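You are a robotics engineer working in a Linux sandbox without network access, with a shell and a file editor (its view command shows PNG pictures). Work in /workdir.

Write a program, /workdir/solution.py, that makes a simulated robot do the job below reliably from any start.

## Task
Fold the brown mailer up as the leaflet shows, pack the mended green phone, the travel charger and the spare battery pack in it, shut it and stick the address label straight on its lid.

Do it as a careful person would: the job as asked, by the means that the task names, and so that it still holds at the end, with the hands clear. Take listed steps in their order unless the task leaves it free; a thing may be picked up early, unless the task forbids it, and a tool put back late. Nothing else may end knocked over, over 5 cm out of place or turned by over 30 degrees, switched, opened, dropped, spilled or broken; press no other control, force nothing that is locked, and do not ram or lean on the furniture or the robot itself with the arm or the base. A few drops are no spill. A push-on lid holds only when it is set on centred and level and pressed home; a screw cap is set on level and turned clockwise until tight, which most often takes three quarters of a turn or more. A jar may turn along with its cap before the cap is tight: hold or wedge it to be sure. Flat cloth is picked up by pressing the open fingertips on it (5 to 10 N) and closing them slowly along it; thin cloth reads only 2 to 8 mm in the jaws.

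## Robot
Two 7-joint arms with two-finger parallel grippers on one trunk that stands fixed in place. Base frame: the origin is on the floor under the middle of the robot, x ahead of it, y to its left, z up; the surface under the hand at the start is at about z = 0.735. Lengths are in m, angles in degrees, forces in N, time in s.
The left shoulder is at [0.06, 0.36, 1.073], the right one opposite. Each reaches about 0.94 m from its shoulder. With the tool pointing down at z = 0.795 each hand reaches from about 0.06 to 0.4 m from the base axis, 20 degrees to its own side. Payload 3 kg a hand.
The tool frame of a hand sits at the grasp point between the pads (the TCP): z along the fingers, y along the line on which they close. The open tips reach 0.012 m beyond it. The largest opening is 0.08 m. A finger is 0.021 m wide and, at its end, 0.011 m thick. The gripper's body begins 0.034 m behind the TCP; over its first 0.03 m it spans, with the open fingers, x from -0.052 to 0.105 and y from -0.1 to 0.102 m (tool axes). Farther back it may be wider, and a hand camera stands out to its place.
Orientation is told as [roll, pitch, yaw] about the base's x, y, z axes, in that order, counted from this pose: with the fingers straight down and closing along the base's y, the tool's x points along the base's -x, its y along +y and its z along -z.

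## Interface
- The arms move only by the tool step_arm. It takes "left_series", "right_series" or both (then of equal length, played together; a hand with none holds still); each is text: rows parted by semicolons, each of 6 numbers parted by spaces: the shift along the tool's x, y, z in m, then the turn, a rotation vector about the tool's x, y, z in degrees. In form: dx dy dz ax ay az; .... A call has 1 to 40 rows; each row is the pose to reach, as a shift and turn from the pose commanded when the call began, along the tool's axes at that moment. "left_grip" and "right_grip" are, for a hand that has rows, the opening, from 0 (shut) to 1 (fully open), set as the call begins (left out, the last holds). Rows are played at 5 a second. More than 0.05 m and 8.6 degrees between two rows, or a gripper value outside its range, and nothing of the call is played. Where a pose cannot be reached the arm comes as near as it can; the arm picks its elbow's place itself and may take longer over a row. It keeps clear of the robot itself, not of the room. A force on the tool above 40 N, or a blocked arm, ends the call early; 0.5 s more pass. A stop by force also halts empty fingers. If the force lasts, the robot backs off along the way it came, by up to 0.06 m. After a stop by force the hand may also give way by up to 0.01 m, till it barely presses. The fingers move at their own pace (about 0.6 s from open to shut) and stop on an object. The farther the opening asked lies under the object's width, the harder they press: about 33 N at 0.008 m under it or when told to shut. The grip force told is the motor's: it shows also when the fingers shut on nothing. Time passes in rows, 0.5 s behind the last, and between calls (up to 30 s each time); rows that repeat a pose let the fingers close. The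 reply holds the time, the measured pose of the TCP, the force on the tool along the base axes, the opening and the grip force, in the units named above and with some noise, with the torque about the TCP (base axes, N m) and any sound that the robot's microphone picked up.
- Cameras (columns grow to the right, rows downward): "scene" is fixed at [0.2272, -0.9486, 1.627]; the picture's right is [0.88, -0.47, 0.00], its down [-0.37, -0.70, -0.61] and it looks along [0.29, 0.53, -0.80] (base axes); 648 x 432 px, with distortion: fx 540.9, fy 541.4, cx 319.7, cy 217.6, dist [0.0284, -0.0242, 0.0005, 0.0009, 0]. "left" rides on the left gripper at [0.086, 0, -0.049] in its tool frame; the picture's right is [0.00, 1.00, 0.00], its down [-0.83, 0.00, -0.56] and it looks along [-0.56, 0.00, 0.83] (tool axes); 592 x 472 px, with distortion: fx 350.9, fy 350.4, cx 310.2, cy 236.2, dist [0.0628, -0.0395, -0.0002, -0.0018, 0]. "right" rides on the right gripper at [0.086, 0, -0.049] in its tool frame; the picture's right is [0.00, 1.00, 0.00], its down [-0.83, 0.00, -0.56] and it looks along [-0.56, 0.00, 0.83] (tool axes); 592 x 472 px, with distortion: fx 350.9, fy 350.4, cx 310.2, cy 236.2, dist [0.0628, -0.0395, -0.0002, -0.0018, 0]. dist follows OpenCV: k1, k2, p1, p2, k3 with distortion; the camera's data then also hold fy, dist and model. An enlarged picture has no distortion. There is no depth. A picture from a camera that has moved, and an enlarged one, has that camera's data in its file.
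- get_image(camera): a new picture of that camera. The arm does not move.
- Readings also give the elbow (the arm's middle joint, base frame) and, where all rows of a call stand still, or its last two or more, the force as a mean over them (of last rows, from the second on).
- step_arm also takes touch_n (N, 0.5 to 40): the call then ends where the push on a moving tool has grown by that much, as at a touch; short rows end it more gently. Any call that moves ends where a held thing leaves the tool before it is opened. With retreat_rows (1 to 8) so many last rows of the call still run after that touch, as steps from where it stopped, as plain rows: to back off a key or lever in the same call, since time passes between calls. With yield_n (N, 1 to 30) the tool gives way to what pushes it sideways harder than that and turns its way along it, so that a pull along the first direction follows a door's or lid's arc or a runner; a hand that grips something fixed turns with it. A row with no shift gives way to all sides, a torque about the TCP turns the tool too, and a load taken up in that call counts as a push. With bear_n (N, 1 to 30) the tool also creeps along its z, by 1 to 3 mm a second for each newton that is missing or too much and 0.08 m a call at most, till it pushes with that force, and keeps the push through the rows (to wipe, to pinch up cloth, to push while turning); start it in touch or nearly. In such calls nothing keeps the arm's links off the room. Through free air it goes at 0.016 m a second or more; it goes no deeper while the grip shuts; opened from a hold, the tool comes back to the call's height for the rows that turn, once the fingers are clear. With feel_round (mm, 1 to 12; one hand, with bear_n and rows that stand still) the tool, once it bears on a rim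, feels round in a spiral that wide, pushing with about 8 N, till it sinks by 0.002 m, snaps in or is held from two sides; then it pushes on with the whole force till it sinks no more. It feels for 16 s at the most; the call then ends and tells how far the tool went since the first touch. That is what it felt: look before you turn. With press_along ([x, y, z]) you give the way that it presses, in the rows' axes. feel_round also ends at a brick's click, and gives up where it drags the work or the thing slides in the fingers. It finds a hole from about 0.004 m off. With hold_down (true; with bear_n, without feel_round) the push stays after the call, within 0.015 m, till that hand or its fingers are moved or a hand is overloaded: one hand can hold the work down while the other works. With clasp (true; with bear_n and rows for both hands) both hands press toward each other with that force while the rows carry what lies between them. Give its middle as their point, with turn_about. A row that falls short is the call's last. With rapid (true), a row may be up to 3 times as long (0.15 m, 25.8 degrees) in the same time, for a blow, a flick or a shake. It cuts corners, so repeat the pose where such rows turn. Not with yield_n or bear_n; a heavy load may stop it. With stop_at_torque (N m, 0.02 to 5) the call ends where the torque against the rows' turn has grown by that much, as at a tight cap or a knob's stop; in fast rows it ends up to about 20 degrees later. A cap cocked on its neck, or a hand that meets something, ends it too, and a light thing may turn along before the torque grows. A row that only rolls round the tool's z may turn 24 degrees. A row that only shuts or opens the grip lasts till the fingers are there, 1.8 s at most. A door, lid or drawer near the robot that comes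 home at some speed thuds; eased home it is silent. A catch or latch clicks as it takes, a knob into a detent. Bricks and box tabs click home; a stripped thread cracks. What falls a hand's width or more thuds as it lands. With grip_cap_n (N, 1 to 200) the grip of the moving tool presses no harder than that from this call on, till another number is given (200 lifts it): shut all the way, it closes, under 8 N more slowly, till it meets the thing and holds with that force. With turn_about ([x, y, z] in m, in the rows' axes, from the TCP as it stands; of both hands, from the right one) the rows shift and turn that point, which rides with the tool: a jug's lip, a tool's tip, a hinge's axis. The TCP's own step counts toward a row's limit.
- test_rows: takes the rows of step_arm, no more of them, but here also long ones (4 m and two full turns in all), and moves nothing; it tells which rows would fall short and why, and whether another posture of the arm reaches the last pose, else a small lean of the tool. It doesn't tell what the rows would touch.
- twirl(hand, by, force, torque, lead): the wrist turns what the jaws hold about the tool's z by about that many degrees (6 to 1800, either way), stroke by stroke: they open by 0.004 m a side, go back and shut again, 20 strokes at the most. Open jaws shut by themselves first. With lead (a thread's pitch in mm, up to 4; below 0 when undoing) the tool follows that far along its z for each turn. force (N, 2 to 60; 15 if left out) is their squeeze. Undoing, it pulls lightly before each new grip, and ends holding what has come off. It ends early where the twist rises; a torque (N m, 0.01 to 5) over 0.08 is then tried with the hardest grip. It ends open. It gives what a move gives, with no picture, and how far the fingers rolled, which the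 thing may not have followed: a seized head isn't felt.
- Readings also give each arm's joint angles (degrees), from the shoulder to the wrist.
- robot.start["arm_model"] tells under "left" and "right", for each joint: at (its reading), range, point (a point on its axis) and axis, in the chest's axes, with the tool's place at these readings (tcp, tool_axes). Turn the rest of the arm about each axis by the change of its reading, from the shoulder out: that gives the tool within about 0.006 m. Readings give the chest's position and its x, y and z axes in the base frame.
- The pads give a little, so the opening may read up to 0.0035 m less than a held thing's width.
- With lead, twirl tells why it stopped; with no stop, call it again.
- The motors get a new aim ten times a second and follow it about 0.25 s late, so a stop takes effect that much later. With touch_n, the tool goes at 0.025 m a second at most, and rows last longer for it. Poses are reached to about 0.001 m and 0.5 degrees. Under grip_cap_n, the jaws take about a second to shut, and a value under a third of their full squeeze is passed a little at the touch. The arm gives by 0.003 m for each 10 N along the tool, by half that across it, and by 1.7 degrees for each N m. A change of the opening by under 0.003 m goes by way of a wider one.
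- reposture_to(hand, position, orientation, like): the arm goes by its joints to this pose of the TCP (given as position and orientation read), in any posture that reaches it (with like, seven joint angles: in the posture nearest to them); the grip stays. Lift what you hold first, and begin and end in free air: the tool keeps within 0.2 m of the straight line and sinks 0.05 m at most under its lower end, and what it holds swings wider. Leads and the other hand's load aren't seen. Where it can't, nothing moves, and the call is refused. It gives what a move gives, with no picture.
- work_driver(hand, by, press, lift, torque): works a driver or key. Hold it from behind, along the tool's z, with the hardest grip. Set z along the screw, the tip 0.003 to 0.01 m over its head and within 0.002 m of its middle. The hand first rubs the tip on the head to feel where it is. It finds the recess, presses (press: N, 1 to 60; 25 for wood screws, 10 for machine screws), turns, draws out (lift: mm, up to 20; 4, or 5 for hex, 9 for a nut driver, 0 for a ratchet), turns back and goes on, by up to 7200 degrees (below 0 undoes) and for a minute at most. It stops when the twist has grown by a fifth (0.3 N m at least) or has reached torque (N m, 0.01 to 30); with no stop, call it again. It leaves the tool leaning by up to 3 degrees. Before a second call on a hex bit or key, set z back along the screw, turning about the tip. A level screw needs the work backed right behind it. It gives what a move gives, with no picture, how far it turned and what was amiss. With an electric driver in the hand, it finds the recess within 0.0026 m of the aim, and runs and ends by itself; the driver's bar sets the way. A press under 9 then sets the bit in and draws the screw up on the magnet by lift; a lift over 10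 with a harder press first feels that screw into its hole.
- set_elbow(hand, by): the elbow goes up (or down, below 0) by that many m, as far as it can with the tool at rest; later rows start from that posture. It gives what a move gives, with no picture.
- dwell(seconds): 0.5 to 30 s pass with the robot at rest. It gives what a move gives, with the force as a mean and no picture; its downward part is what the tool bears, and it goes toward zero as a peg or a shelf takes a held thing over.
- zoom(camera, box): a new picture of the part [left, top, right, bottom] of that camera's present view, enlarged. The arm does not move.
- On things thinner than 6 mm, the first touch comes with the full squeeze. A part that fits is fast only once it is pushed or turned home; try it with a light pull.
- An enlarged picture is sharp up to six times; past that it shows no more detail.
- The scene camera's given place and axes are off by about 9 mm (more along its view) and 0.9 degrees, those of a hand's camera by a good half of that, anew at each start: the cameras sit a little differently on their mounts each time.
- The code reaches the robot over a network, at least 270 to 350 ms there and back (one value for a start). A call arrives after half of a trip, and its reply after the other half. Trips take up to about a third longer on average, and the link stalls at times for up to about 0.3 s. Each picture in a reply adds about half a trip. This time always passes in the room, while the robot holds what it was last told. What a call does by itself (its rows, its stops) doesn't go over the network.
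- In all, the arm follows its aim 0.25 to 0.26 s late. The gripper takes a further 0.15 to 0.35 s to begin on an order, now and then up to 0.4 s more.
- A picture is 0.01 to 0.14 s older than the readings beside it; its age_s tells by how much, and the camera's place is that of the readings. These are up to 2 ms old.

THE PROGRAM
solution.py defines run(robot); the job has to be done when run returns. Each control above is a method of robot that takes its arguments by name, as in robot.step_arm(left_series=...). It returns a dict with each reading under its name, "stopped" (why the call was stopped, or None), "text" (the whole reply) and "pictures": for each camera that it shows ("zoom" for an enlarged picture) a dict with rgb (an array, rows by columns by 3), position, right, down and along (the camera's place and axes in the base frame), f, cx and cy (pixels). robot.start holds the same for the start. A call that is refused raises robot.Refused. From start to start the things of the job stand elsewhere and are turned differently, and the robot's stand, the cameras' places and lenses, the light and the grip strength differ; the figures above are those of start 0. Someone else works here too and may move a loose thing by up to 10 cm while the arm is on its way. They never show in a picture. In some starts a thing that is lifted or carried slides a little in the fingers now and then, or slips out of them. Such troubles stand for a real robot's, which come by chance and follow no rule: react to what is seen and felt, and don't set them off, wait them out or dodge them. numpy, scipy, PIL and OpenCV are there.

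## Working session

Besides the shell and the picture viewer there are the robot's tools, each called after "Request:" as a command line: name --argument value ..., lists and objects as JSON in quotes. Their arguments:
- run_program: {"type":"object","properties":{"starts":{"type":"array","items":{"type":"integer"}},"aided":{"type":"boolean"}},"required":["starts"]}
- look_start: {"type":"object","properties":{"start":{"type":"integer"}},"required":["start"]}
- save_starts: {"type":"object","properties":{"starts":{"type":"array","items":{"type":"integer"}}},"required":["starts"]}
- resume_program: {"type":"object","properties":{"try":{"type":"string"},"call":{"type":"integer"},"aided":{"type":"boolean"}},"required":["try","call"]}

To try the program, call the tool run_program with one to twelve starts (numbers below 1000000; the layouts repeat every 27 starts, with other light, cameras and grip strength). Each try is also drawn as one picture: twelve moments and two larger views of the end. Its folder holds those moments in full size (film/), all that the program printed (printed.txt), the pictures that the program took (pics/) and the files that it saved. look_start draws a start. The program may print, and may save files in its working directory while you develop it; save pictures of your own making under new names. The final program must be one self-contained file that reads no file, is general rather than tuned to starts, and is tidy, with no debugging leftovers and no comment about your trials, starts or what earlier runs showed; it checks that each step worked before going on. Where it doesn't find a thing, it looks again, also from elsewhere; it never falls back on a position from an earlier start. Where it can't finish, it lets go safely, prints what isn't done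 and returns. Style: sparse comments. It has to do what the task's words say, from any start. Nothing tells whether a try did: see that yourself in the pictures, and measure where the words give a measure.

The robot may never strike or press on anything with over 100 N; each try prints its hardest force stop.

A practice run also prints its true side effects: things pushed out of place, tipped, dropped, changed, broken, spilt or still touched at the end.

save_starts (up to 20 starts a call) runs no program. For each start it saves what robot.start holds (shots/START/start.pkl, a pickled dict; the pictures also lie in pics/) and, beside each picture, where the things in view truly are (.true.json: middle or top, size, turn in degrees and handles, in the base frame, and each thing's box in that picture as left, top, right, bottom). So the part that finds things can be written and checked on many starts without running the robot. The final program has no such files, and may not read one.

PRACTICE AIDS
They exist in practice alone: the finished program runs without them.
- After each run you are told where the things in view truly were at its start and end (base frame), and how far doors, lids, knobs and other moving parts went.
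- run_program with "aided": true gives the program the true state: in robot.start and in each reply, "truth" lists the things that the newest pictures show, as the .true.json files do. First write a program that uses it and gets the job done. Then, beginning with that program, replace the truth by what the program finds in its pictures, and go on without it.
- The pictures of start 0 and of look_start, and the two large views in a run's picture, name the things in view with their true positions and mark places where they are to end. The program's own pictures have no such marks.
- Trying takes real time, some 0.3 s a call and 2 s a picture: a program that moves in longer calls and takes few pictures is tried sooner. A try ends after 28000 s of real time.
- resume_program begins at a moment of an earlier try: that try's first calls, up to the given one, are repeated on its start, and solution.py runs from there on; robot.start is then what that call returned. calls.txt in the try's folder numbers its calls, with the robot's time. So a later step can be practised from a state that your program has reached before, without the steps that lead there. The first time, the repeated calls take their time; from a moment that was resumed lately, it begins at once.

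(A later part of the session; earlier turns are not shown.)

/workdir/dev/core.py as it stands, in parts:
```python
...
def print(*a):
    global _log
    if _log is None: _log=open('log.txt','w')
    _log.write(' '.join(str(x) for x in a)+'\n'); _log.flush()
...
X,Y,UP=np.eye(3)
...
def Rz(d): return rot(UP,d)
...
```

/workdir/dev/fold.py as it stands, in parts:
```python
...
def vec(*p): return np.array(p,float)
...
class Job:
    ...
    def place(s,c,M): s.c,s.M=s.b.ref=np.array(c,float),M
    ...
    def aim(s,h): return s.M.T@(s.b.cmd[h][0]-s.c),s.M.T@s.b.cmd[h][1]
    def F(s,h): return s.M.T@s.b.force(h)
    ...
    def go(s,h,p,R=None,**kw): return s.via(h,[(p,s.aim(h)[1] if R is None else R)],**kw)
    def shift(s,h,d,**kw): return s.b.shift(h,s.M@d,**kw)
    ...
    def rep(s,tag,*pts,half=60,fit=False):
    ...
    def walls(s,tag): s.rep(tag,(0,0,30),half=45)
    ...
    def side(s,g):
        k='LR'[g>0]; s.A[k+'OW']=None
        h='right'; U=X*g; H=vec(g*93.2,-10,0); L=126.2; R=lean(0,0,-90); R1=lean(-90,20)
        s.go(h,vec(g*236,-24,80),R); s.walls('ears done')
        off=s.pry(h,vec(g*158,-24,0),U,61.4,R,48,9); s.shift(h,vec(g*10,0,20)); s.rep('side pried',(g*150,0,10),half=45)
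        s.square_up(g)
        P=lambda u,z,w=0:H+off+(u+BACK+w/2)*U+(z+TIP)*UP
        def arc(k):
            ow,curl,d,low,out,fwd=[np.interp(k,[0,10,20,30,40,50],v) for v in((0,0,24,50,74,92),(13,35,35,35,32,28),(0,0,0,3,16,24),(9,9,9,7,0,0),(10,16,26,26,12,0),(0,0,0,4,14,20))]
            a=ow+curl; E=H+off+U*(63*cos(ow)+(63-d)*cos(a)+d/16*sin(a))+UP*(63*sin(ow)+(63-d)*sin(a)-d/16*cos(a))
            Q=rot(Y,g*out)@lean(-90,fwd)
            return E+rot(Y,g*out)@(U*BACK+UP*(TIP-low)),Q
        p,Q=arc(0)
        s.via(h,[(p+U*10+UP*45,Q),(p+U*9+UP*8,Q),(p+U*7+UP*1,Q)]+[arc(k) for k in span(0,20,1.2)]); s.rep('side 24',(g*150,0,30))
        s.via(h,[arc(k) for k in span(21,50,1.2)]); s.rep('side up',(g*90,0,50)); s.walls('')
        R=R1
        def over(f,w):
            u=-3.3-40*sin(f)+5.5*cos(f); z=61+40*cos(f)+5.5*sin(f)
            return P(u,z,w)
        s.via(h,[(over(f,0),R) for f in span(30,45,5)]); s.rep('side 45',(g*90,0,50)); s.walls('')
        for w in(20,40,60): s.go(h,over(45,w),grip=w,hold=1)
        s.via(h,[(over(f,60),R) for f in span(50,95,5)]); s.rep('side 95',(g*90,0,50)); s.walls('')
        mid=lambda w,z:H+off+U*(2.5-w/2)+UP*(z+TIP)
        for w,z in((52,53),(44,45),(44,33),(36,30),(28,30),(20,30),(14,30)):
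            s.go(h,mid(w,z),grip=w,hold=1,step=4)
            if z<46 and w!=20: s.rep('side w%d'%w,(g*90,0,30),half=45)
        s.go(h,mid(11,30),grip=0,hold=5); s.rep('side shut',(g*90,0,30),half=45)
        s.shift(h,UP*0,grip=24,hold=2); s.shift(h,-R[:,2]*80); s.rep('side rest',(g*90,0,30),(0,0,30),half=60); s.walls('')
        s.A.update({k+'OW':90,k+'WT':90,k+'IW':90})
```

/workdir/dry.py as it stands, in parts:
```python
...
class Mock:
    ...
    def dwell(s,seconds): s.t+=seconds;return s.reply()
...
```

View /workdir/tmp/m.png

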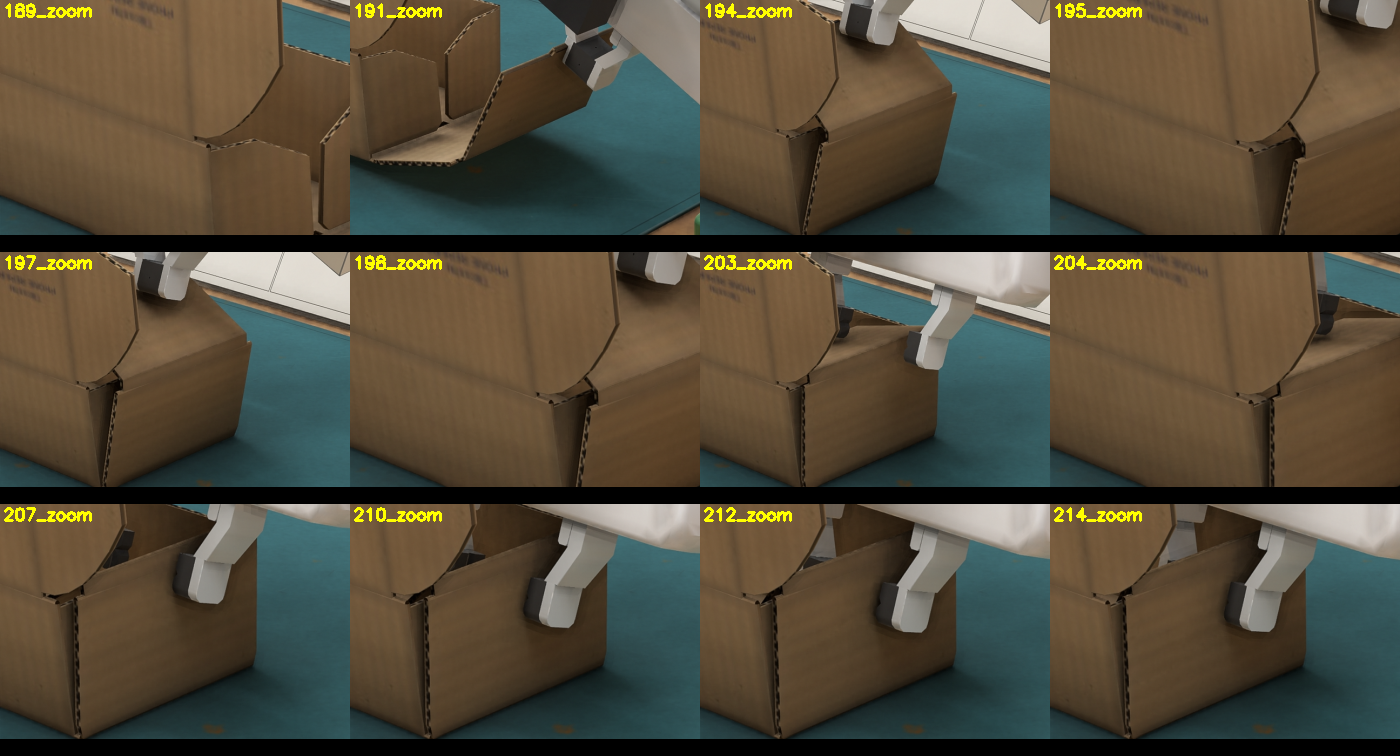

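```bash
cd /workdir; cat l.sh; cat mk.sh; cat m.py; cat dry.py; ls runs | tail -3; tail -n 62 runs/069*/log.txt | cut -c1-220; cat dev/model.py
```

```text
#!/usr/bin/env python3
import sys,glob,re
d=sorted(glob.glob('/workdir/runs/*_*'))[-1]; print(d)
calls=[l.split() for l in open(d+'/calls.txt') if l[0].isdigit()]
for l in open(d+'/log.txt').read().split('\n'):
    m=re.search(r'at time ([0-9.]+)',l)
    if m: l+=' = call '+min(calls,key=lambda c:abs(float(c[1])-float(m.group(1))))[0]
    print(l[:220])
print(''.join(open(d+'/printed.txt').readlines()[-1:]))
#!/bin/bash
# mk.sh eNN [dry-start] [FROM]
cd /workdir; (echo "FROM=${3:-0}"; cat dev/core.py dev/arm.py dev/armdata.py dev/model.py dev/fold.py dev/$1.py) > solution.py
if [ -n "$2" ]; then python3 dry.py $2 || echo 'def run(robot): pass' > solution.py; fi
import sys,glob,cv2,numpy as np,os
d=sorted(glob.glob('/workdir/runs/*_*'))[-1]
a=sys.argv[1:]
if a and a[0].startswith('r'): d=glob.glob('/workdir/runs/%s_*'%a[0][1:].zfill(3))[0]; a=a[1:]
fs=[f for f in sorted(glob.glob(d+'/pics/*.png')) if not os.path.basename(f).startswith('000')]
if a:
    sel=[]
    for x in a:
        if ':' in x:
            q=[int(v) if v else None for v in x.split(':')]; sel+=fs[slice(*q)]
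        else: sel.append(fs[int(x)])
    fs=sel
n=len(fs);cols=1 if n==1 else 2 if n<=4 else 3 if n<=9 else 4;w={1:640,2:600,3:440,4:350}[cols];h=int(w*.72)
ims=[]
for f in fs:
    im=cv2.imread(f);k=min(w/im.shape[1],h/im.shape[0]);im=cv2.resize(im,None,fx=k,fy=k,interpolation=cv2.INTER_AREA)
    o=np.zeros((h,w,3),np.uint8);o[:im.shape[0],:im.shape[1]]=im[:h,:w];cv2.putText(o,os.path.basename(f)[:-4],(3,16),0,.55,(0,255,255),2);ims.append(o)
while len(ims)%cols: ims.append(ims[0]*0)
cv2.imwrite('/workdir/tmp/m.png',np.vstack([np.hstack(ims[i:i+cols]) for i in range(0,len(ims),cols)]));print(d,n)
"""kinematic dry run of solution.py: python3 dry.py START"""
import sys,pickle,json,os,numpy as np
os.chdir('/workdir/tmp')
G={};exec(open('/workdir/solution.py').read(),G)
S=int(sys.argv[1]);st=pickle.load(open('/workdir/shots/%d/start.pkl'%S,'rb'))
t=json.load(open('/workdir/shots/%d/pics/000_scene.true.json'%S));st['truth']=t if isinstance(t,list) else t['things']
class Mock:
    class Refused(Exception): pass
    def __init__(s):
        s.start=st;s.F=[0,0,0];s._n=1;s.t=0;s.ch={h:G['Chain'](st['arm_model'][h],np.array(st['chest position'])) for h in G['HANDS']}
        s.q={h:np.array(st[h+'_joint angles']) for h in s.ch};s.w={h:.08 for h in s.ch}
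        s.p={h:(np.array(st[h+'_position'])*1000,G['rpy2R'](st[h+'_orientation'])) for h in s.ch};s.ming=999
    def reply(s,text='',stopped=None):
        s._n+=1;r={'time':s.t,'text':text,'stopped':stopped}
        for h in s.ch: r.update({h+'_position':s.p[h][0]/1000,h+'_orientation':G['R2rpy'](s.p[h][1]),h+'_force':s.F,h+'_torque':[0,0,0],h+'_gripper_width':max(s.w[h],.002),h+'_gripper_force':0,h+'_joint angles':s.q[h]})
        return r
    def step_arm(s,**k):
        rows={h:[np.array(r.split(),float) for r in k[h+'_series'].split(';')] for h in s.ch if h+'_series' in k};p0=dict(s.p);txt='';stop=None
        n=len(list(rows.values())[0]);assert n<=40
        if 'touch_n' in k: n=max(1,n*2//3);stop='touch';txt='as much as was asked'
        for h in rows:
            if h+'_grip' in k: s.w[h]=k[h+'_grip']*.08;assert 0<=s.w[h]<=.08
        bad=0;g=999
        for i in range(n):
            for h,v in rows.items():
                new=(p0[h][0]+p0[h][1]@v[i][:3]*1000,p0[h][1]@G['Rot'].from_rotvec(v[i][3:],degrees=True).as_matrix())
                d=G['rotvec'](s.p[h][1].T@new[1])
                assert G['norm'](new[0]-s.p[h][0])<=50.01 and G['norm'](d)<=(8.6 if G['norm'](d[:2])>.01 else 24),'row too long'
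                s.p[h]=new;s.q[h],e=s.ch[h].ik(*new,s.q[h],n=12);bad=max(bad,e)
            for h in rows: s.check(h,*s.p[h],s.q[h])
            g=min(g,G['gap'](*[s.ch[h].balls(s.q[h]) for h in s.ch]))
        s.ming=min(s.ming,g)
        if bad>2 or g<45: print('!! call',s._n+1,list(rows),'ik %.0f gap %.0f'%(bad,g),[s.q[h] for h in rows])
        s.t+=n*.2+1;return s.reply(txt,stop)
    def reposture_to(s,hand,position,orientation,like=None):
        for w in G['interp'](s.p[hand],(np.array(position)*1000,G['rpy2R'](orientation)),30,20): s.check(hand,*w)
        s.q[hand]=np.array(like);s.p[hand]=(np.array(position)*1000,G['rpy2R'](orientation));s.t+=3;return s.reply()
    worst={};cl={}
    def check(s,h,p,R,q=None):
        if not JOB or JOB[0].c is None or getattr(JOB[0],'carrying',0): return
        j=JOB[0];key=repr(sorted(j.A.items()))
        if key not in s.cl:
            def ok(k): return k is None or (j.A.get(k,0) is not None and ok(G['PANELS'][k][0]))
            s.cl[key]={k:v for k,v in G['panel_cloud']({k:v or 0 for k,v in j.A.items()},6).items() if ok(k)}
        p,R=j.M.T@(p-j.c),j.M.T@R
        if p[2]>330: return
        for k,v in s.cl[key].items():
            f,b,c=G['hand_dist'](p,R,s.w[h]*1000,v)
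            if np.abs(v[:,2]).max()<1: f=9
            arm=99
            if q is not None and np.abs(v[:,2]).max()>100:
                B=s.ch[h].balls(q)[len(G['HAND_BALLS']):];arm=(np.linalg.norm((v@j.M.T+j.c)[:,None]-B[None,:,:3],axis=2)-B[:,3]).min()
            if np.abs(v[:,2]).max()<1: c+=3
            for nm,x,lim in(('finger',f,0),('body',b,5),('cam',c,7),('arm',arm,15)):
                kk=(s._n+1,h,k,nm)
                if x<lim and x<s.worst.get(kk,(99,))[0]: s.worst[kk]=(x,p)
    def dwell(s,seconds): s.t+=seconds;return s.reply()
    def get_image(s,camera,box=None):
        r=s.reply();r['pictures']={camera:st['pictures'][camera]};T=[dict(x) for x in st['truth']]
        names={x['name'] for x in T}
        for k in('front wall','back wall','lid','tuck flap'):
            if 'brown mailer '+k not in names and len(sys.argv)>2: T.append({'name':'brown mailer '+k,'now':0})
        for x in T:
            if 'now' in x and len(sys.argv)>2: x['now']=float(sys.argv[2])
        r['truth']=T;return r
    zoom=get_image
if 'Job' in G: G['Job'].F=lambda s,h:np.array([20.,20.,20.])*np.sign(s.at(h)+1e-3)
if 'Job' in G: G['Job'].rep=lambda s,*a,**k:None
JOB=[]
if 'Job' in G:
    _i=G['Job'].__init__
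    def init(s,r): _i(s,r);JOB.append(s)
    G['Job'].__init__=init
    _c=G['Job'].carry
    def carry(s,*a,**k):
        s.carrying=1;r=_c(s,*a,**k);s.carrying=0;return r
    G['Job'].carry=carry
m=Mock();G['run'](m);seen={}
for k,v in m.worst.items(): seen.setdefault(k[1:],[]).append('#%d:%.0f'%(k[0],v[0]))
[print('  near',*k,*v) for k,v in seen.items()];print('dry ok gap %.0f'%m.ming,m._n,'calls',round(m.t),'s')
067_start7
068_start7
069_start7
>> resumed LBE=80 LFE=85 ([0.529, -0.312, 0.739], 90.0, 0)
#4 t=267 l [167.7  -1.3  16.7] err [0. 0. 0.] 0.0 F [ 0.3  1.3 29.7] w 59.8 g 118 
>> STEP 4 at time 267.4
>>  LBE=80 LFE=85 ([0.529, -0.312, 0.739], 90.0, 0)
#6 t=270 r [-235.5  -24.3   80.4] err [ 0.5 -0.3  0.4] 0.3 F [-0.4 -0.8  0.4] w 0.2 g 230 
>> ears done LFE=85 ([0.529, -0.312, 0.739], 90.0, 0)
#8 t=272 r [-234.   -25.5   16.9] err [ 2.4 -1.5  2.4] 0.3 F [ 0.  -0.1  0.1] w 0.2 g 227 
#9 t=274 r [-235.2  -26.1   12.1] err [ 1.2 -2.1  1.8] 0.3 F [-0.2  0.   0.2] w 0.2 g 228 
#10 t=277 r [-230.1  -24.9   11.6] err [-4.6 -0.9  1.3] 0.4 F [-1.6  0.5 -0.1] w 0.2 g 222 touch
#11 t=278 r [-229.9  -25.6   10.9] err [-2.7 -1.6  0.6] 0.5 F [-5.8  3.   2.1] w 0.2 g 222 
#12 t=280 r [-229.7  -25.7   10.9] err [-3.7 -1.7  0.6] 0.7 F [-8.2 -1.1  1.3] w 0.2 g 221 
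#13 t=282 r [-229.5  -26.    15.8] err [-3.8 -2.  -0. ] 0.7 F [-9.5  0.3  0.7] w 0.2 g 221 
#14 t=288 r [-208.4  -25.6   57.8] err [-2.7 -1.6  1.8] 0.6 F [-6.7 -1.1  5.2] w 0.2 g 201 
>> pried True LBE=80 LFE=85 LIW=38 LWT=12 ([0.53, -0.312, 0.739], 90.0, 0)
#16 t=290 r [-244.9  -26.7   19.1] err [-1.  -2.7  1. ] 0.3 F [ 0.1 -0.8  0.2] w 0.2 g 237 
#17 t=292 r [-254.9  -26.1   39.5] err [-1.  -2.1  1.4] 0.3 F [-0.3 -0.3 -0.3] w 0.2 g 247 
>> side pried LIW=16 ([0.53, -0.312, 0.739], 90.0, 0)
#19 t=295 r [-46.9 -64.3  56.5] err [-1.9 -1.3  0.5] 0.3 F [ 0.1 -3.5  1.3] w 0.2 g 73 
>> FW pushed BW=72 FW=93 LBE=80 LFE=85 ([0.529, -0.312, 0.739], 90.0, 0)
#21 t=300 r [-44.2  24.5 202. ] err [ 0.8 -0.5  0. ] 0.3 F [-1.   1.1  0. ] w 0.2 g 100 
>> BW pushed L=5 TF=26 ([0.529, -0.312, 0.739], 90.0, 0)
#23 t=304 r [-227.7  -20.3  262.1] err [ 2.3 -0.3  2.1] 0.3 F [ 0.6 -0.3  0.2] w 0.2 g 289 
>> squared BW=87 FW=87 ([0.529, -0.312, 0.739], 90.0, 0)
#25 t=311 r [-195.1  -11.2   77.9] err [-0.9 -1.2  0.4] 0.5 F [-2.1  1.2 -0.2] w 0.2 g 223 
>> side 24 LBE=80 LFE=85 LIW=36 LOW=13 LWT=12 ([0.529, -0.312, 0.743], 90.0, 3)
#27 t=317 r [-84.  -11.5 109.2] err [-0.4 -1.5 -0.3] 0.3 F [-1.1 -1.8  1.2] w 0.2 g 88 
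>> side up LFE=87 LIW=55 LOW=74 LWT=14 ([0.529, -0.312, 0.739], 90.0, 0)
>>  LFE=87 LIW=55 LOW=74 LWT=14 ([0.529, -0.312, 0.739], 90.0, 0)
#30 t=320 r [-77.  -11.8 105.4] err [-0.7 -1.8  0.2] 0.2 F [-0.   1.4  1.7] w 0.2 g 79 
>> side 45 LFE=88 LIW=59 LOW=78 LWT=12 ([0.529, -0.312, 0.739], 90.0, 0)
>>  LFE=88 LIW=59 LOW=78 LWT=12 ([0.529, -0.312, 0.739], 90.0, 0)
#33 t=323 r [-86.4 -11.7 105.4] err [-0.1 -1.7  0.2] 0.3 F [ 1.  -1.2  2.2] w 20.0 g 89 
#34 t=324 r [-96.9 -11.3 105.3] err [-0.6 -1.3  0.1] 0.2 F [-0.7 -0.5  1.8] w 39.8 g 99 
#35 t=326 r [-106.8  -11.9  104.6] err [-0.5 -1.9 -0.6] 0.2 F [0.2 0.9 1.8] w 59.8 g 108 
#36 t=329 r [-90.1 -11.3  75.8] err [ 0.3 -1.3  0.8] 0.3 F [-0.5 -0.5  1.1] w 59.8 g 86 
>> side 95 LBE=89 LFE=89 LIW=94 LOW=88 LWT=11 ([0.53, -0.312, 0.739], 90.0, 0)
>>  LBE=89 LFE=89 LIW=94 LOW=87 LWT=11 ([0.53, -0.312, 0.739], 90.0, 0)
#39 t=332 r [-69.5 -11.7  64.3] err [ 0.  -1.7 -0.7] 0.3 F [-0.8 -0.2  0.8] w 51.9 g 66 
#40 t=334 r [-73.9 -12.1  57.5] err [-0.4 -2.1  0.5] 0.3 F [-0.5 -0.5  1.4] w 44.0 g 70 
>> side w44 LBE=89 LFE=89 LIW=114 LOW=89 LWT=9 ([0.53, -0.312, 0.739], 90.0, 0)
#42 t=336 r [-73.9 -12.3  46.7] err [-0.4 -2.3  1.7] 0.3 F [-0.2 -0.   0.5] w 44.1 g 71 
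>> side w44 LBE=89 LFE=89 LIW=124 LOW=89 LWT=9 ([0.53, -0.312, 0.739], 90.0, 0)
#44 t=338 r [-77.5 -13.1  44.4] err [ 0.  -3.1  2.4] 0.5 F [ 0.2 -2.4  2.8] w 39.5 g 74 
>> side w36 LBE=90 LFE=90 LIW=132 LOW=90 LWT=9 ([0.53, -0.312, 0.738], 90.0, 0)
#46 t=340 r [-80.6 -13.6  43.9] err [ 0.9 -3.6  1.9] 0.6 F [ 1.8 -1.1  6. ] w 28.6 g 77 
>> side w28 LBE=90 LFE=90 LIW=138 LOW=90 LWT=10 ([0.53, -0.312, 0.739], 90.0, 0)
#48 t=342 r [-84.8 -13.3  44.8] err [ 0.7 -3.3  2.8] 0.4 F [ 1.5 -1.1  0.8] w 20.7 g 82 stopped in row 2 (right hand): the held thing left the tool; the commanded pose is now the measured one
def _panels():
    P={'B':(None,None,None,[(-93.2,-51.3),(93.2,-51.3),(93.2,51.3),(-93.2,51.3)])}
    P['FW']=('B',(0,-51.3),(-1,0),[(-89.8,-51.3),(-89.8,-111.7),(-10.5,-111.7),(-8,-104.5),(0,-101.2),(8,-104.5),(10.5,-111.7),(89.8,-111.7),(89.8,-51.3)])
    P['BW']=('B',(0,51.3),(1,0),[(89.8,51.3),(89.8,112.2),(-89.8,112.2),(-89.8,51.3)])
    P['L']=('BW',(0,112.2),(1,0),[(82.4,112.2),(82.4,212.2),(-82.4,212.2),(-82.4,112.2)])
    P['TF']=('L',(0,212.2),(1,0),[(77.2,212.2),(77.2,245),(75,254),(69,262),(62,265.6),(54,267),(-54,267),(-62,265.6),(-69,262),(-75,254),(-77.2,245),(-77.2,212.2)])
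    for n,g in(('L',-1),('R',1)):
        m=lambda pts:[(g*x,y) for x,y in pts]
        ear=[(90,55),(133,55),(136.8,58.5),(136.8,94.7),(111.5,108.7),(90,109.8)]
        P[n+'FE']=('FW',(g*90,0),(0,-g),m([(x,-y) for x,y in ear]))
        P[n+'BE']=('BW',(g*90,0),(0,-g),m(ear))
        P[n+'OW']=('B',(g*93.2,0),(0,-g),m([(93.2,-51.3),(99,-52.8),(154.4,-52.8),(154.4,52.8),(99,52.8),(93.2,51.3)]))
        P[n+'WT']=(n+'OW',(g*154.4,0),(0,-g),m([(154.4,-48.7),(161.1,-48.7),(161.1,48.7),(154.4,48.7)]))
        P[n+'IW']=(n+'WT',(g*161.1,0),(0,-g),m([(161.1,-48.7),(219.4,-45.6),(219.4,45.6),(161.1,48.7)]))
        P[n+'LW']=('L',(g*82,0),(0,-g),m([(82,115),(91,117),(103,123),(115,133.5),(125,145),(133.7,156.7),(133.7,186.7),(82,204.4)]))
    return P
PANELS=_panels()
def panel_frames(ang):
    F={}
    for k,(par,piv,ax,pts) in PANELS.items():
        if par is None: F[k]=(np.eye(3),np.zeros(3));continue
        R,t=F[par];Q=rot([*ax,0],ang.get(k,0));p=np.array([*piv,0.])
        F[k]=(R@Q,t+R@(p-Q@p))
    return F
def panel_cloud(ang,step=4):
    out={}
    for k,(R,t) in panel_frames(ang).items():
        pts=np.array(PANELS[k][3],np.float32);lo=pts.min(0);hi=pts.max(0)
        G=[(x,y) for x in np.arange(lo[0],hi[0],step) for y in np.arange(lo[1],hi[1],step) if cv2.pointPolygonTest(pts,(float(x),float(y)),False)>0]
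        for a,b in zip(pts,np.roll(pts,1,0)): G+=list(np.linspace(a,b,int(np.linalg.norm(a-b)/step*2)+2))
        G=np.array(G);out[k]=np.c_[G,np.zeros(len(G))]@R.T+t
    return out
def box_dist(q,lo,hi):
    d=np.maximum(np.array(lo)-q,q-np.array(hi));return np.linalg.norm(np.maximum(d,0),axis=1)+np.minimum(d.max(1),0)
def hand_dist(p,R,w,pts):
    """mm, same frame; distances to fingers, body, camera"""
    q=(pts-p)@R;f=np.c_[q[:,0],np.abs(q[:,1])-w/2,q[:,2]]
    fin=np.minimum(box_dist(f,(-10.5,0,-8),(10.5,11.5,12)),box_dist(f-np.c_[0*f[:,0],np.clip((-8-f[:,2])*.55,0,15),0*f[:,0]],(-10.5,0,-34),(10.5,11.5,-8)))
    body=np.minimum(box_dist(q,(-21,-102,-60),(21,102,-34)),box_dist(q,(-32,-102,-100),(32,102,-55)))
    body=np.minimum(body,box_dist(q,(-46,-90,-200),(46,46,-100)))
    body=np.minimum(body,box_dist(q,(-52,-18,-77),(-20,18,-40)))
    cam=np.minimum(box_dist((q-[93,0,-59])@rot([0,1,0],-34),(-13,-13,-13),(13,13,13)),box_dist((q-[55,0,-85])@rot([0,1,0],-34),(-40,-7,-5),(40,7,5)))
    return fin.min(),body.min(),cam.min()
```

```bash
cd /workdir; tail -n 8 runs/069*/calls.txt | cut -c1-160
cat > dev/e22.py <<'E'
def run(robot):
    j=s=Job(robot); g=-1; h='right'; U=X*g
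    j.place(vec(540,-280,738.5),Rz(0)); j.rep('resumed',(0,0,20),half=130,fit=True)
    p,R=s.aim(h)
    for i in range(3):
        s.go(h,vec(g*89.8,p[1],p[2]),grip=0,hold=6,soft=True); print(s.b.last['text'][-300:]); s.rep('shut',(g*90,0,30),half=45)
        if not s.b.last['stopped']: break
    s.shift(h,UP*0,grip=30,hold=3,soft=True); s.rep('open',(g*90,0,30),half=45); s.shift(h,-R[:,2]*80); s.rep('side rest',(g*90,0,30),(0,0,30),half=60); s.walls('')
E
./mk.sh e22 "" 0
```

```text
169 334.3 s zoom
170 336.2 s step_arm
171 336.6 s zoom
172 338.4 s step_arm
173 338.8 s zoom
174 340.2 s step_arm
175 340.6 s zoom
176 342.5 s step_arm
```

Request:
resume_program --try "069_start7" --call 175 --aided true

```text
start 7: the program ran to its end; ended at 352 s after 10 calls; force stops 0; side effects: pk label feed is still touched; pk box right inner is still touched; picture: runs/070_start7/film.png
truly, at the start (base frame, m): brown mailer middle [0.547, -0.282, 0.738], turned 132.0 degrees; mended green phone middle [0.558, -0.632, 0.743], turned 1.0 degrees; brown mailer inside top [0.544, -0.285, 0.74], turned 132.0 degrees; travel charger middle [0.399, -0.657, 0.745], turned 134.0 degrees; spare battery pack middle [0.644, -0.739, 0.743], turned 92.0 degrees; address label middle [0.466, 0.021, 0.81], turned -95.0 degrees; brown mailer right front ear middle [0.533, -0.145, 0.738], turned to -0.0 degrees (shut 90.0, open 0.0); label feeder middle [0.509, 0.017, 0.772], turned -95.0 degrees; brown mailer front wall middle [0.608, -0.228, 0.738], turned to 0.0 degrees (shut 90.0, open 0.0); brown mailer left lid wing middle [0.495, -0.468, 0.738], turned to 0.0 degrees (shut 90.0, open 0.0); brown mailer right outer wall middle [0.465, -0.189, 0.738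], turned to -0.0 degrees (shut 90.0, open 0.0); brown mailer tuck flap middle [0.368, -0.441, 0.738], turned to -0.0 degrees (shut 90.0, open 0.0); brown mailer right wall top middle [0.442, -0.164, 0.738], turned to -0.0 degrees (shut 90.0, open 0.0); brown mailer lid middle [0.425, -0.39, 0.738], turned to -0.0 degrees (shut 90.0, open 0.0); brown mailer right inner wall middle [0.421, -0.139, 0.738], turned to -0.0 degrees (shut 90.0, open 0.0); brown mailer left back ear middle [0.561, -0.42, 0.738], turned to 0.0 degrees (shut 90.0, open 0.0)
truly, at the end (base frame, m): brown mailer middle [0.529, -0.312, 0.739], turned 90.0 degrees; mended green phone middle [0.558, -0.632, 0.743], turned 1.0 degrees; travel charger middle [0.399, -0.657, 0.745], turned 134.0 degrees; spare battery pack middle [0.644, -0.739, 0.743], turned 92.0 degrees; address label middle [0.466, 0.021, 0.81], turned -95.0 degrees; brown mailer right wall top middle [0.529, -0.154, 0.738], turned to -1.0 degrees (shut 90.0, open 0.0); brown mailer right inner wall middle [0.529, -0.121, 0.738], turned to 1.3 degrees (shut 90.0, open 0.0); brown mailer right outer wall middle [0.529, -0.188, 0.739], turned to -0.2 degrees (shut 90.0, open 0.0); brown mailer left inner wall middle [0.53, -0.416, 0.803], turned to 79.4 degrees (shut 90.0, open 0.0); brown mailer right front ear middle [0.586, -0.199, 0.767], turned to -10.1 degrees (shut 90.0, open 0.0); brown mailer right back ear middle [0.469, -0.2, 0.767], turned to -13.2 degrees (shut 90.0, open 0.0); brown mailer left wall top middle [0.53, -0.444, 0.79], turned to 28.8 degrees (shut 90.0, open 0.0); brown mailer left front ear middle [0.561, -0.403, 0.769], turned to 85.3 degrees (shut 90.0, open 0.0); brown mailer left outer wall middle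 [0.53, -0.424, 0.763], turned to 51.7 degrees (shut 90.0, open 0.0); brown mailer left lid wing middle [0.465, -0.416, 0.849], turned to 0.4 degrees (shut 90.0, open 0.0); brown mailer left back ear middle [0.497, -0.406, 0.77], turned to 80.6 degrees (shut 90.0, open 0.0)
truly, parts that move: brown mailer right front ear turns from 90 (shut) to 0 (open) degrees: -0 at the start, -10.1 to -0 on the way, -10.1 at the end; brown mailer front wall turns from 90 (shut) to 0 (open) degrees: 0 at the start, 0 to 92.7 on the way, 86.1 at the end; brown mailer left lid wing turns from 90 (shut) to 0 (open) degrees: 0 at the start, 0 to 0.5 on the way, 0.4 at the end; brown mailer right outer wall turns from 90 (shut) to 0 (open) degrees: -0 at the start, -0.2 to 1.5 on the way, -0.2 at the end; brown mailer tuck flap turns from 90 (shut) to 0 (open) degrees: -0 at the start, -0 to 25.7 on the way, 25.7 at the end; brown mailer right wall top turns from 90 (shut) to 0 (open) degrees: -0 at the start, -1.2 to -0 on the way, -1 at the end; brown mailer lid turns from 90 (shut) to 0 (open) degrees: -0 at the start, -0 to 4.9 on the way, 1.5 at the end; brown mailer right inner wall turns from 90 (shut) to 0 (open) degrees: -0 at the start, -0 to 1.3 on the way, 1.3 at the end
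```

```bash
cd /workdir; ./l.sh; python3 m.py -6:
```

```text
/workdir/runs/070_start7
>> resumed FW=86 LBE=90 LFE=90 LIW=137 LOW=90 LWT=12 ([0.53, -0.312, 0.738], 90.0, 0)
#4 t=344 r [-90.2 -11.6  43.2] err [-0.4  0.2 -1. ] 0.2 F [-1.  -2.8  4.2] w 8.4 g 86 
 52.5, 58.6, 120.5, -52.0, 65.1, -150.0]
right_elbow: [0.2512, -0.5715, 1.2326]
right joints allow a turn about the tool's z of: [340.0, -60.0]
chest position: [-0.0006, 0.0001, 1.0727]
chest axes: [[1.0, 0.0, 0.0005], [0.0, 1.0, -0.0002], [-0.0005, 0.0002, 1.0]]
stops so far: 1, the hardest at 40 N
>> shut FW=86 LBE=90 LFE=90 LIW=122 LOW=90 LWT=57 ([0.53, -0.312, 0.739], 90.0, 0)
#6 t=348 r [-90.2 -11.6  43.7] err [-0.4  0.2 -0.5] 0.2 F [ 1.2 -0.2  1.2] w 30.5 g 86 
>> open FW=86 LBE=89 LFE=89 LIW=116 LOW=89 LWT=45 ([0.529, -0.312, 0.739], 90.0, 0)
#8 t=350 r [-90.8 -38.6 118.1] err [-1.2  0.3 -1.4] 0.6 F [-1.   0.8  0. ] w 30.4 g 105 
>> side rest LBE=81 LFE=85 LIW=79 LOW=52 LWT=29 ([0.529, -0.312, 0.739], 90.0, 0)
>>  LBE=81 LFE=85 LIW=79 LOW=52 LWT=29 ([0.529, -0.312, 0.739], 90.0, 0)


/workdir/runs/070_start7 6
```

```bash
cd /workdir; cat > dev/e22.py <<'E'
def run(robot):
    j=s=Job(robot); g=-1; h='right'; U=X*g
    j.place(vec(540,-280,738.5),Rz(0)); j.rep('resumed',(0,0,20),half=130,fit=True)
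    p,R=s.aim(h)
    s.go(h,vec(g*90.2,p[1],p[2]),grip=0,hold=6,soft=True,grip_cap_n=12); s.rep('shut',(g*90,0,30),half=45)
    for i in range(6):
        s.shift(h,-UP*2.5,hold=2,soft=True); s.rep('down',(g*90,0,30),half=45)
        if s.F(h)[2]>28 or 'click' in s.b.last['text']: break
    s.shift(h,UP*0,grip=30,hold=3,soft=True,grip_cap_n=200); s.rep('open',(g*90,0,30),half=45); s.shift(h,-R[:,2]*80); s.rep('side rest',(g*90,0,30),(0,0,30),half=60); s.walls('')
E
./mk.sh e22 "" 0
```

```text
(no output)
```

Request:
resume_program --try "069_start7" --call 175 --aided true

```text
start 7: the program ran to its end; ended at 366 s after 22 calls; force stops 0; side effects: pk label feed is still touched; pk box right inner is still touched; picture: runs/071_start7/film.png
truly, at the start (base frame, m): brown mailer middle [0.547, -0.282, 0.738], turned 132.0 degrees; mended green phone middle [0.558, -0.632, 0.743], turned 1.0 degrees; brown mailer inside top [0.544, -0.285, 0.74], turned 132.0 degrees; travel charger middle [0.399, -0.657, 0.745], turned 134.0 degrees; spare battery pack middle [0.644, -0.739, 0.743], turned 92.0 degrees; address label middle [0.466, 0.021, 0.81], turned -95.0 degrees; brown mailer right front ear middle [0.533, -0.145, 0.738], turned to -0.0 degrees (shut 90.0, open 0.0); label feeder middle [0.509, 0.017, 0.772], turned -95.0 degrees; brown mailer front wall middle [0.608, -0.228, 0.738], turned to 0.0 degrees (shut 90.0, open 0.0); brown mailer left lid wing middle [0.495, -0.468, 0.738], turned to 0.0 degrees (shut 90.0, open 0.0); brown mailer right outer wall middle [0.465, -0.189, 0.738], turned to -0.0 degrees (shut 90.0, open 0.0); brown mailer tuck flap middle [0.368, -0.441, 0.738], turned to -0.0 degrees (shut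 90.0, open 0.0); brown mailer right wall top middle [0.442, -0.164, 0.738], turned to -0.0 degrees (shut 90.0, open 0.0); brown mailer lid middle [0.425, -0.39, 0.738], turned to -0.0 degrees (shut 90.0, open 0.0); brown mailer right inner wall middle [0.421, -0.139, 0.738], turned to -0.0 degrees (shut 90.0, open 0.0); brown mailer left back ear middle [0.561, -0.42, 0.738], turned to 0.0 degrees (shut 90.0, open 0.0)
truly, at the end (base frame, m): brown mailer middle [0.529, -0.312, 0.739], turned 90.0 degrees; mended green phone middle [0.558, -0.632, 0.743], turned 1.0 degrees; travel charger middle [0.399, -0.657, 0.745], turned 134.0 degrees; spare battery pack middle [0.644, -0.739, 0.743], turned 92.0 degrees; address label middle [0.466, 0.021, 0.81], turned -95.0 degrees; brown mailer right wall top middle [0.529, -0.154, 0.738], turned to -1.1 degrees (shut 90.0, open 0.0); brown mailer right inner wall middle [0.529, -0.121, 0.738], turned to 1.3 degrees (shut 90.0, open 0.0); brown mailer right outer wall middle [0.529, -0.188, 0.739], turned to -0.0 degrees (shut 90.0, open 0.0); brown mailer left wall top middle [0.53, -0.402, 0.8], turned to 78.3 degrees (shut 90.0, open 0.0); brown mailer left front ear middle [0.561, -0.402, 0.769], turned to 89.4 degrees (shut 90.0, open 0.0); brown mailer right front ear middle [0.586, -0.2, 0.767], turned to -10.1 degrees (shut 90.0, open 0.0); brown mailer left inner wall middle [0.53, -0.398, 0.771], turned to 100.9 degrees (shut 90.0, open 0.0); brown mailer left outer wall middle [0.53, -0.405, 0.769], turned to 89.6 degrees (shut 90.0, open 0.0); brown mailer right back ear middle [0.469, -0.2, 0.767], turned to -13.2 degrees (shut 90.0, open 0.0); brown mailer left back ear middle [0.497, -0.402, 0.77], turned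 to 89.4 degrees (shut 90.0, open 0.0); brown mailer left lid wing middle [0.466, -0.416, 0.849], turned to 0.4 degrees (shut 90.0, open 0.0)
truly, parts that move: brown mailer right front ear turns from 90 (shut) to 0 (open) degrees: -0 at the start, -10.1 to -0 on the way, -10.1 at the end; brown mailer front wall turns from 90 (shut) to 0 (open) degrees: 0 at the start, 0 to 86.1 on the way, 86.1 at the end; brown mailer left lid wing turns from 90 (shut) to 0 (open) degrees: 0 at the start, 0 to 0.4 on the way, 0.4 at the end; brown mailer right outer wall turns from 90 (shut) to 0 (open) degrees: -0 at the start, -4.3 to -0 on the way, -0 at the end; brown mailer tuck flap turns from 90 (shut) to 0 (open) degrees: -0 at the start, -0 to -0 on the way, -0 at the end; brown mailer right wall top turns from 90 (shut) to 0 (open) degrees: -0 at the start, -1.2 to 1.4 on the way, -1.1 at the end; brown mailer lid turns from 90 (shut) to 0 (open) degrees: -0 at the start, -0 to -0 on the way, -0 at the end; brown mailer right inner wall turns from 90 (shut) to 0 (open) degrees: -0 at the start, -0 to 2 on the way, 1.3 at the end
```

```bash
cd /workdir; ./l.sh; python3 m.py -9:
```

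```text
/workdir/runs/071_start7
>> resumed FW=86 LBE=90 LIW=137 LOW=90 LWT=12 ([0.53, -0.312, 0.738], 90.0, 0)
#4 t=344 r [-86.4 -11.   44.2] err [3.8 0.7 0. ] 0.6 F [10.3 -2.1  4.6] w 18.5 g 84 
>> shut FW=86 LBE=90 LIW=130 LOW=90 LWT=34 ROW=-4 ([0.529, -0.312, 0.74], 90.0, 1)
#6 t=347 r [-88.6 -11.   42.7] err [1.6 0.7 1. ] 0.4 F [ 2.2 -0.3  7.9] w 13.0 g 84 
>> down FW=86 LBE=90 LIW=125 LOW=90 LWT=47 ([0.529, -0.312, 0.738], 90.0, 0)
#8 t=349 r [-90.3 -10.9  41.8] err [-0.1  0.9  2.6] 0.2 F [-0.8  0.6 11.9] w 9.2 g 86 
>> down FW=86 LBE=90 LIW=121 LOW=90 LWT=57 ([0.529, -0.312, 0.738], 90.0, 0)
#10 t=352 r [-90.5 -10.9  41.4] err [-0.3  0.9  4.7] 0.4 F [-2.1  0.2 15. ] w 8.8 g 87 
>> down FW=86 LBE=90 LIW=119 LOW=90 LWT=60 ([0.529, -0.312, 0.738], 90.0, 0)
#12 t=354 r [-90.2 -11.3  40.3] err [0.  0.5 6.1] 0.8 F [-1.9  2.5 21.6] w 8.7 g 86 
>> down FW=86 LBE=90 LIW=118 LOW=90 LWT=61 ([0.529, -0.312, 0.738], 90.0, 0)
#14 t=356 r [-90.1 -11.6  38.7] err [0.1 0.2 7. ] 1.1 F [-2.9  1.5 25.6] w 9.3 g 85 
>> down FW=86 LBE=90 LIW=107 LOW=90 LWT=73 ([0.529, -0.312, 0.738], 90.0, 0)
#16 t=358 r [-90.2 -12.   37.7] err [ 0.  -0.2  8.5] 1.3 F [-3.4  3.4 28.2] w 9.2 g 85 
>> down FW=86 LBE=90 LIW=101 LOW=90 LWT=79 ([0.529, -0.312, 0.738], 90.0, 0)
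#18 t=362 r [-90.3 -12.1  38.6] err [-0.1 -0.3  9.4] 2.4 F [-0.5 -1.6  2.3] w 30.5 g 86 heard: click
>> open FW=86 LBE=90 LIW=101 LOW=90 LWT=78 ([0.529, -0.312, 0.739], 90.0, 0)
#20 t=364 r [-90.9 -37.5 102.6] err [-0.9  1.4 -1.9] 0.1 F [-0.4  0.3 -0.4] w 30.5 g 99 
>> side rest FW=86 LBE=89 LIW=101 LOW=90 LWT=78 ([0.529, -0.312, 0.739], 90.0, 0)
>>  FW=86 LBE=89 LIW=101 LOW=90 LWT=78 ([0.529, -0.312, 0.739], 90.0, 0)


/workdir/runs/071_start7 9
```

```bash
cd /workdir; cat > solution.py <<'E'
def run(robot):
    for i in range(2): robot.dwell(seconds=30)
E
nproc; free -g | head -2; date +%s > tmp/t0; (sleep 45; top -b -n1 | head -15 > tmp/top.txt) > /dev/null 2>&1 &
```

```text
2
               total        used        free      shared  buff/cache   available
Mem:               3           0           3           0           0           3
```

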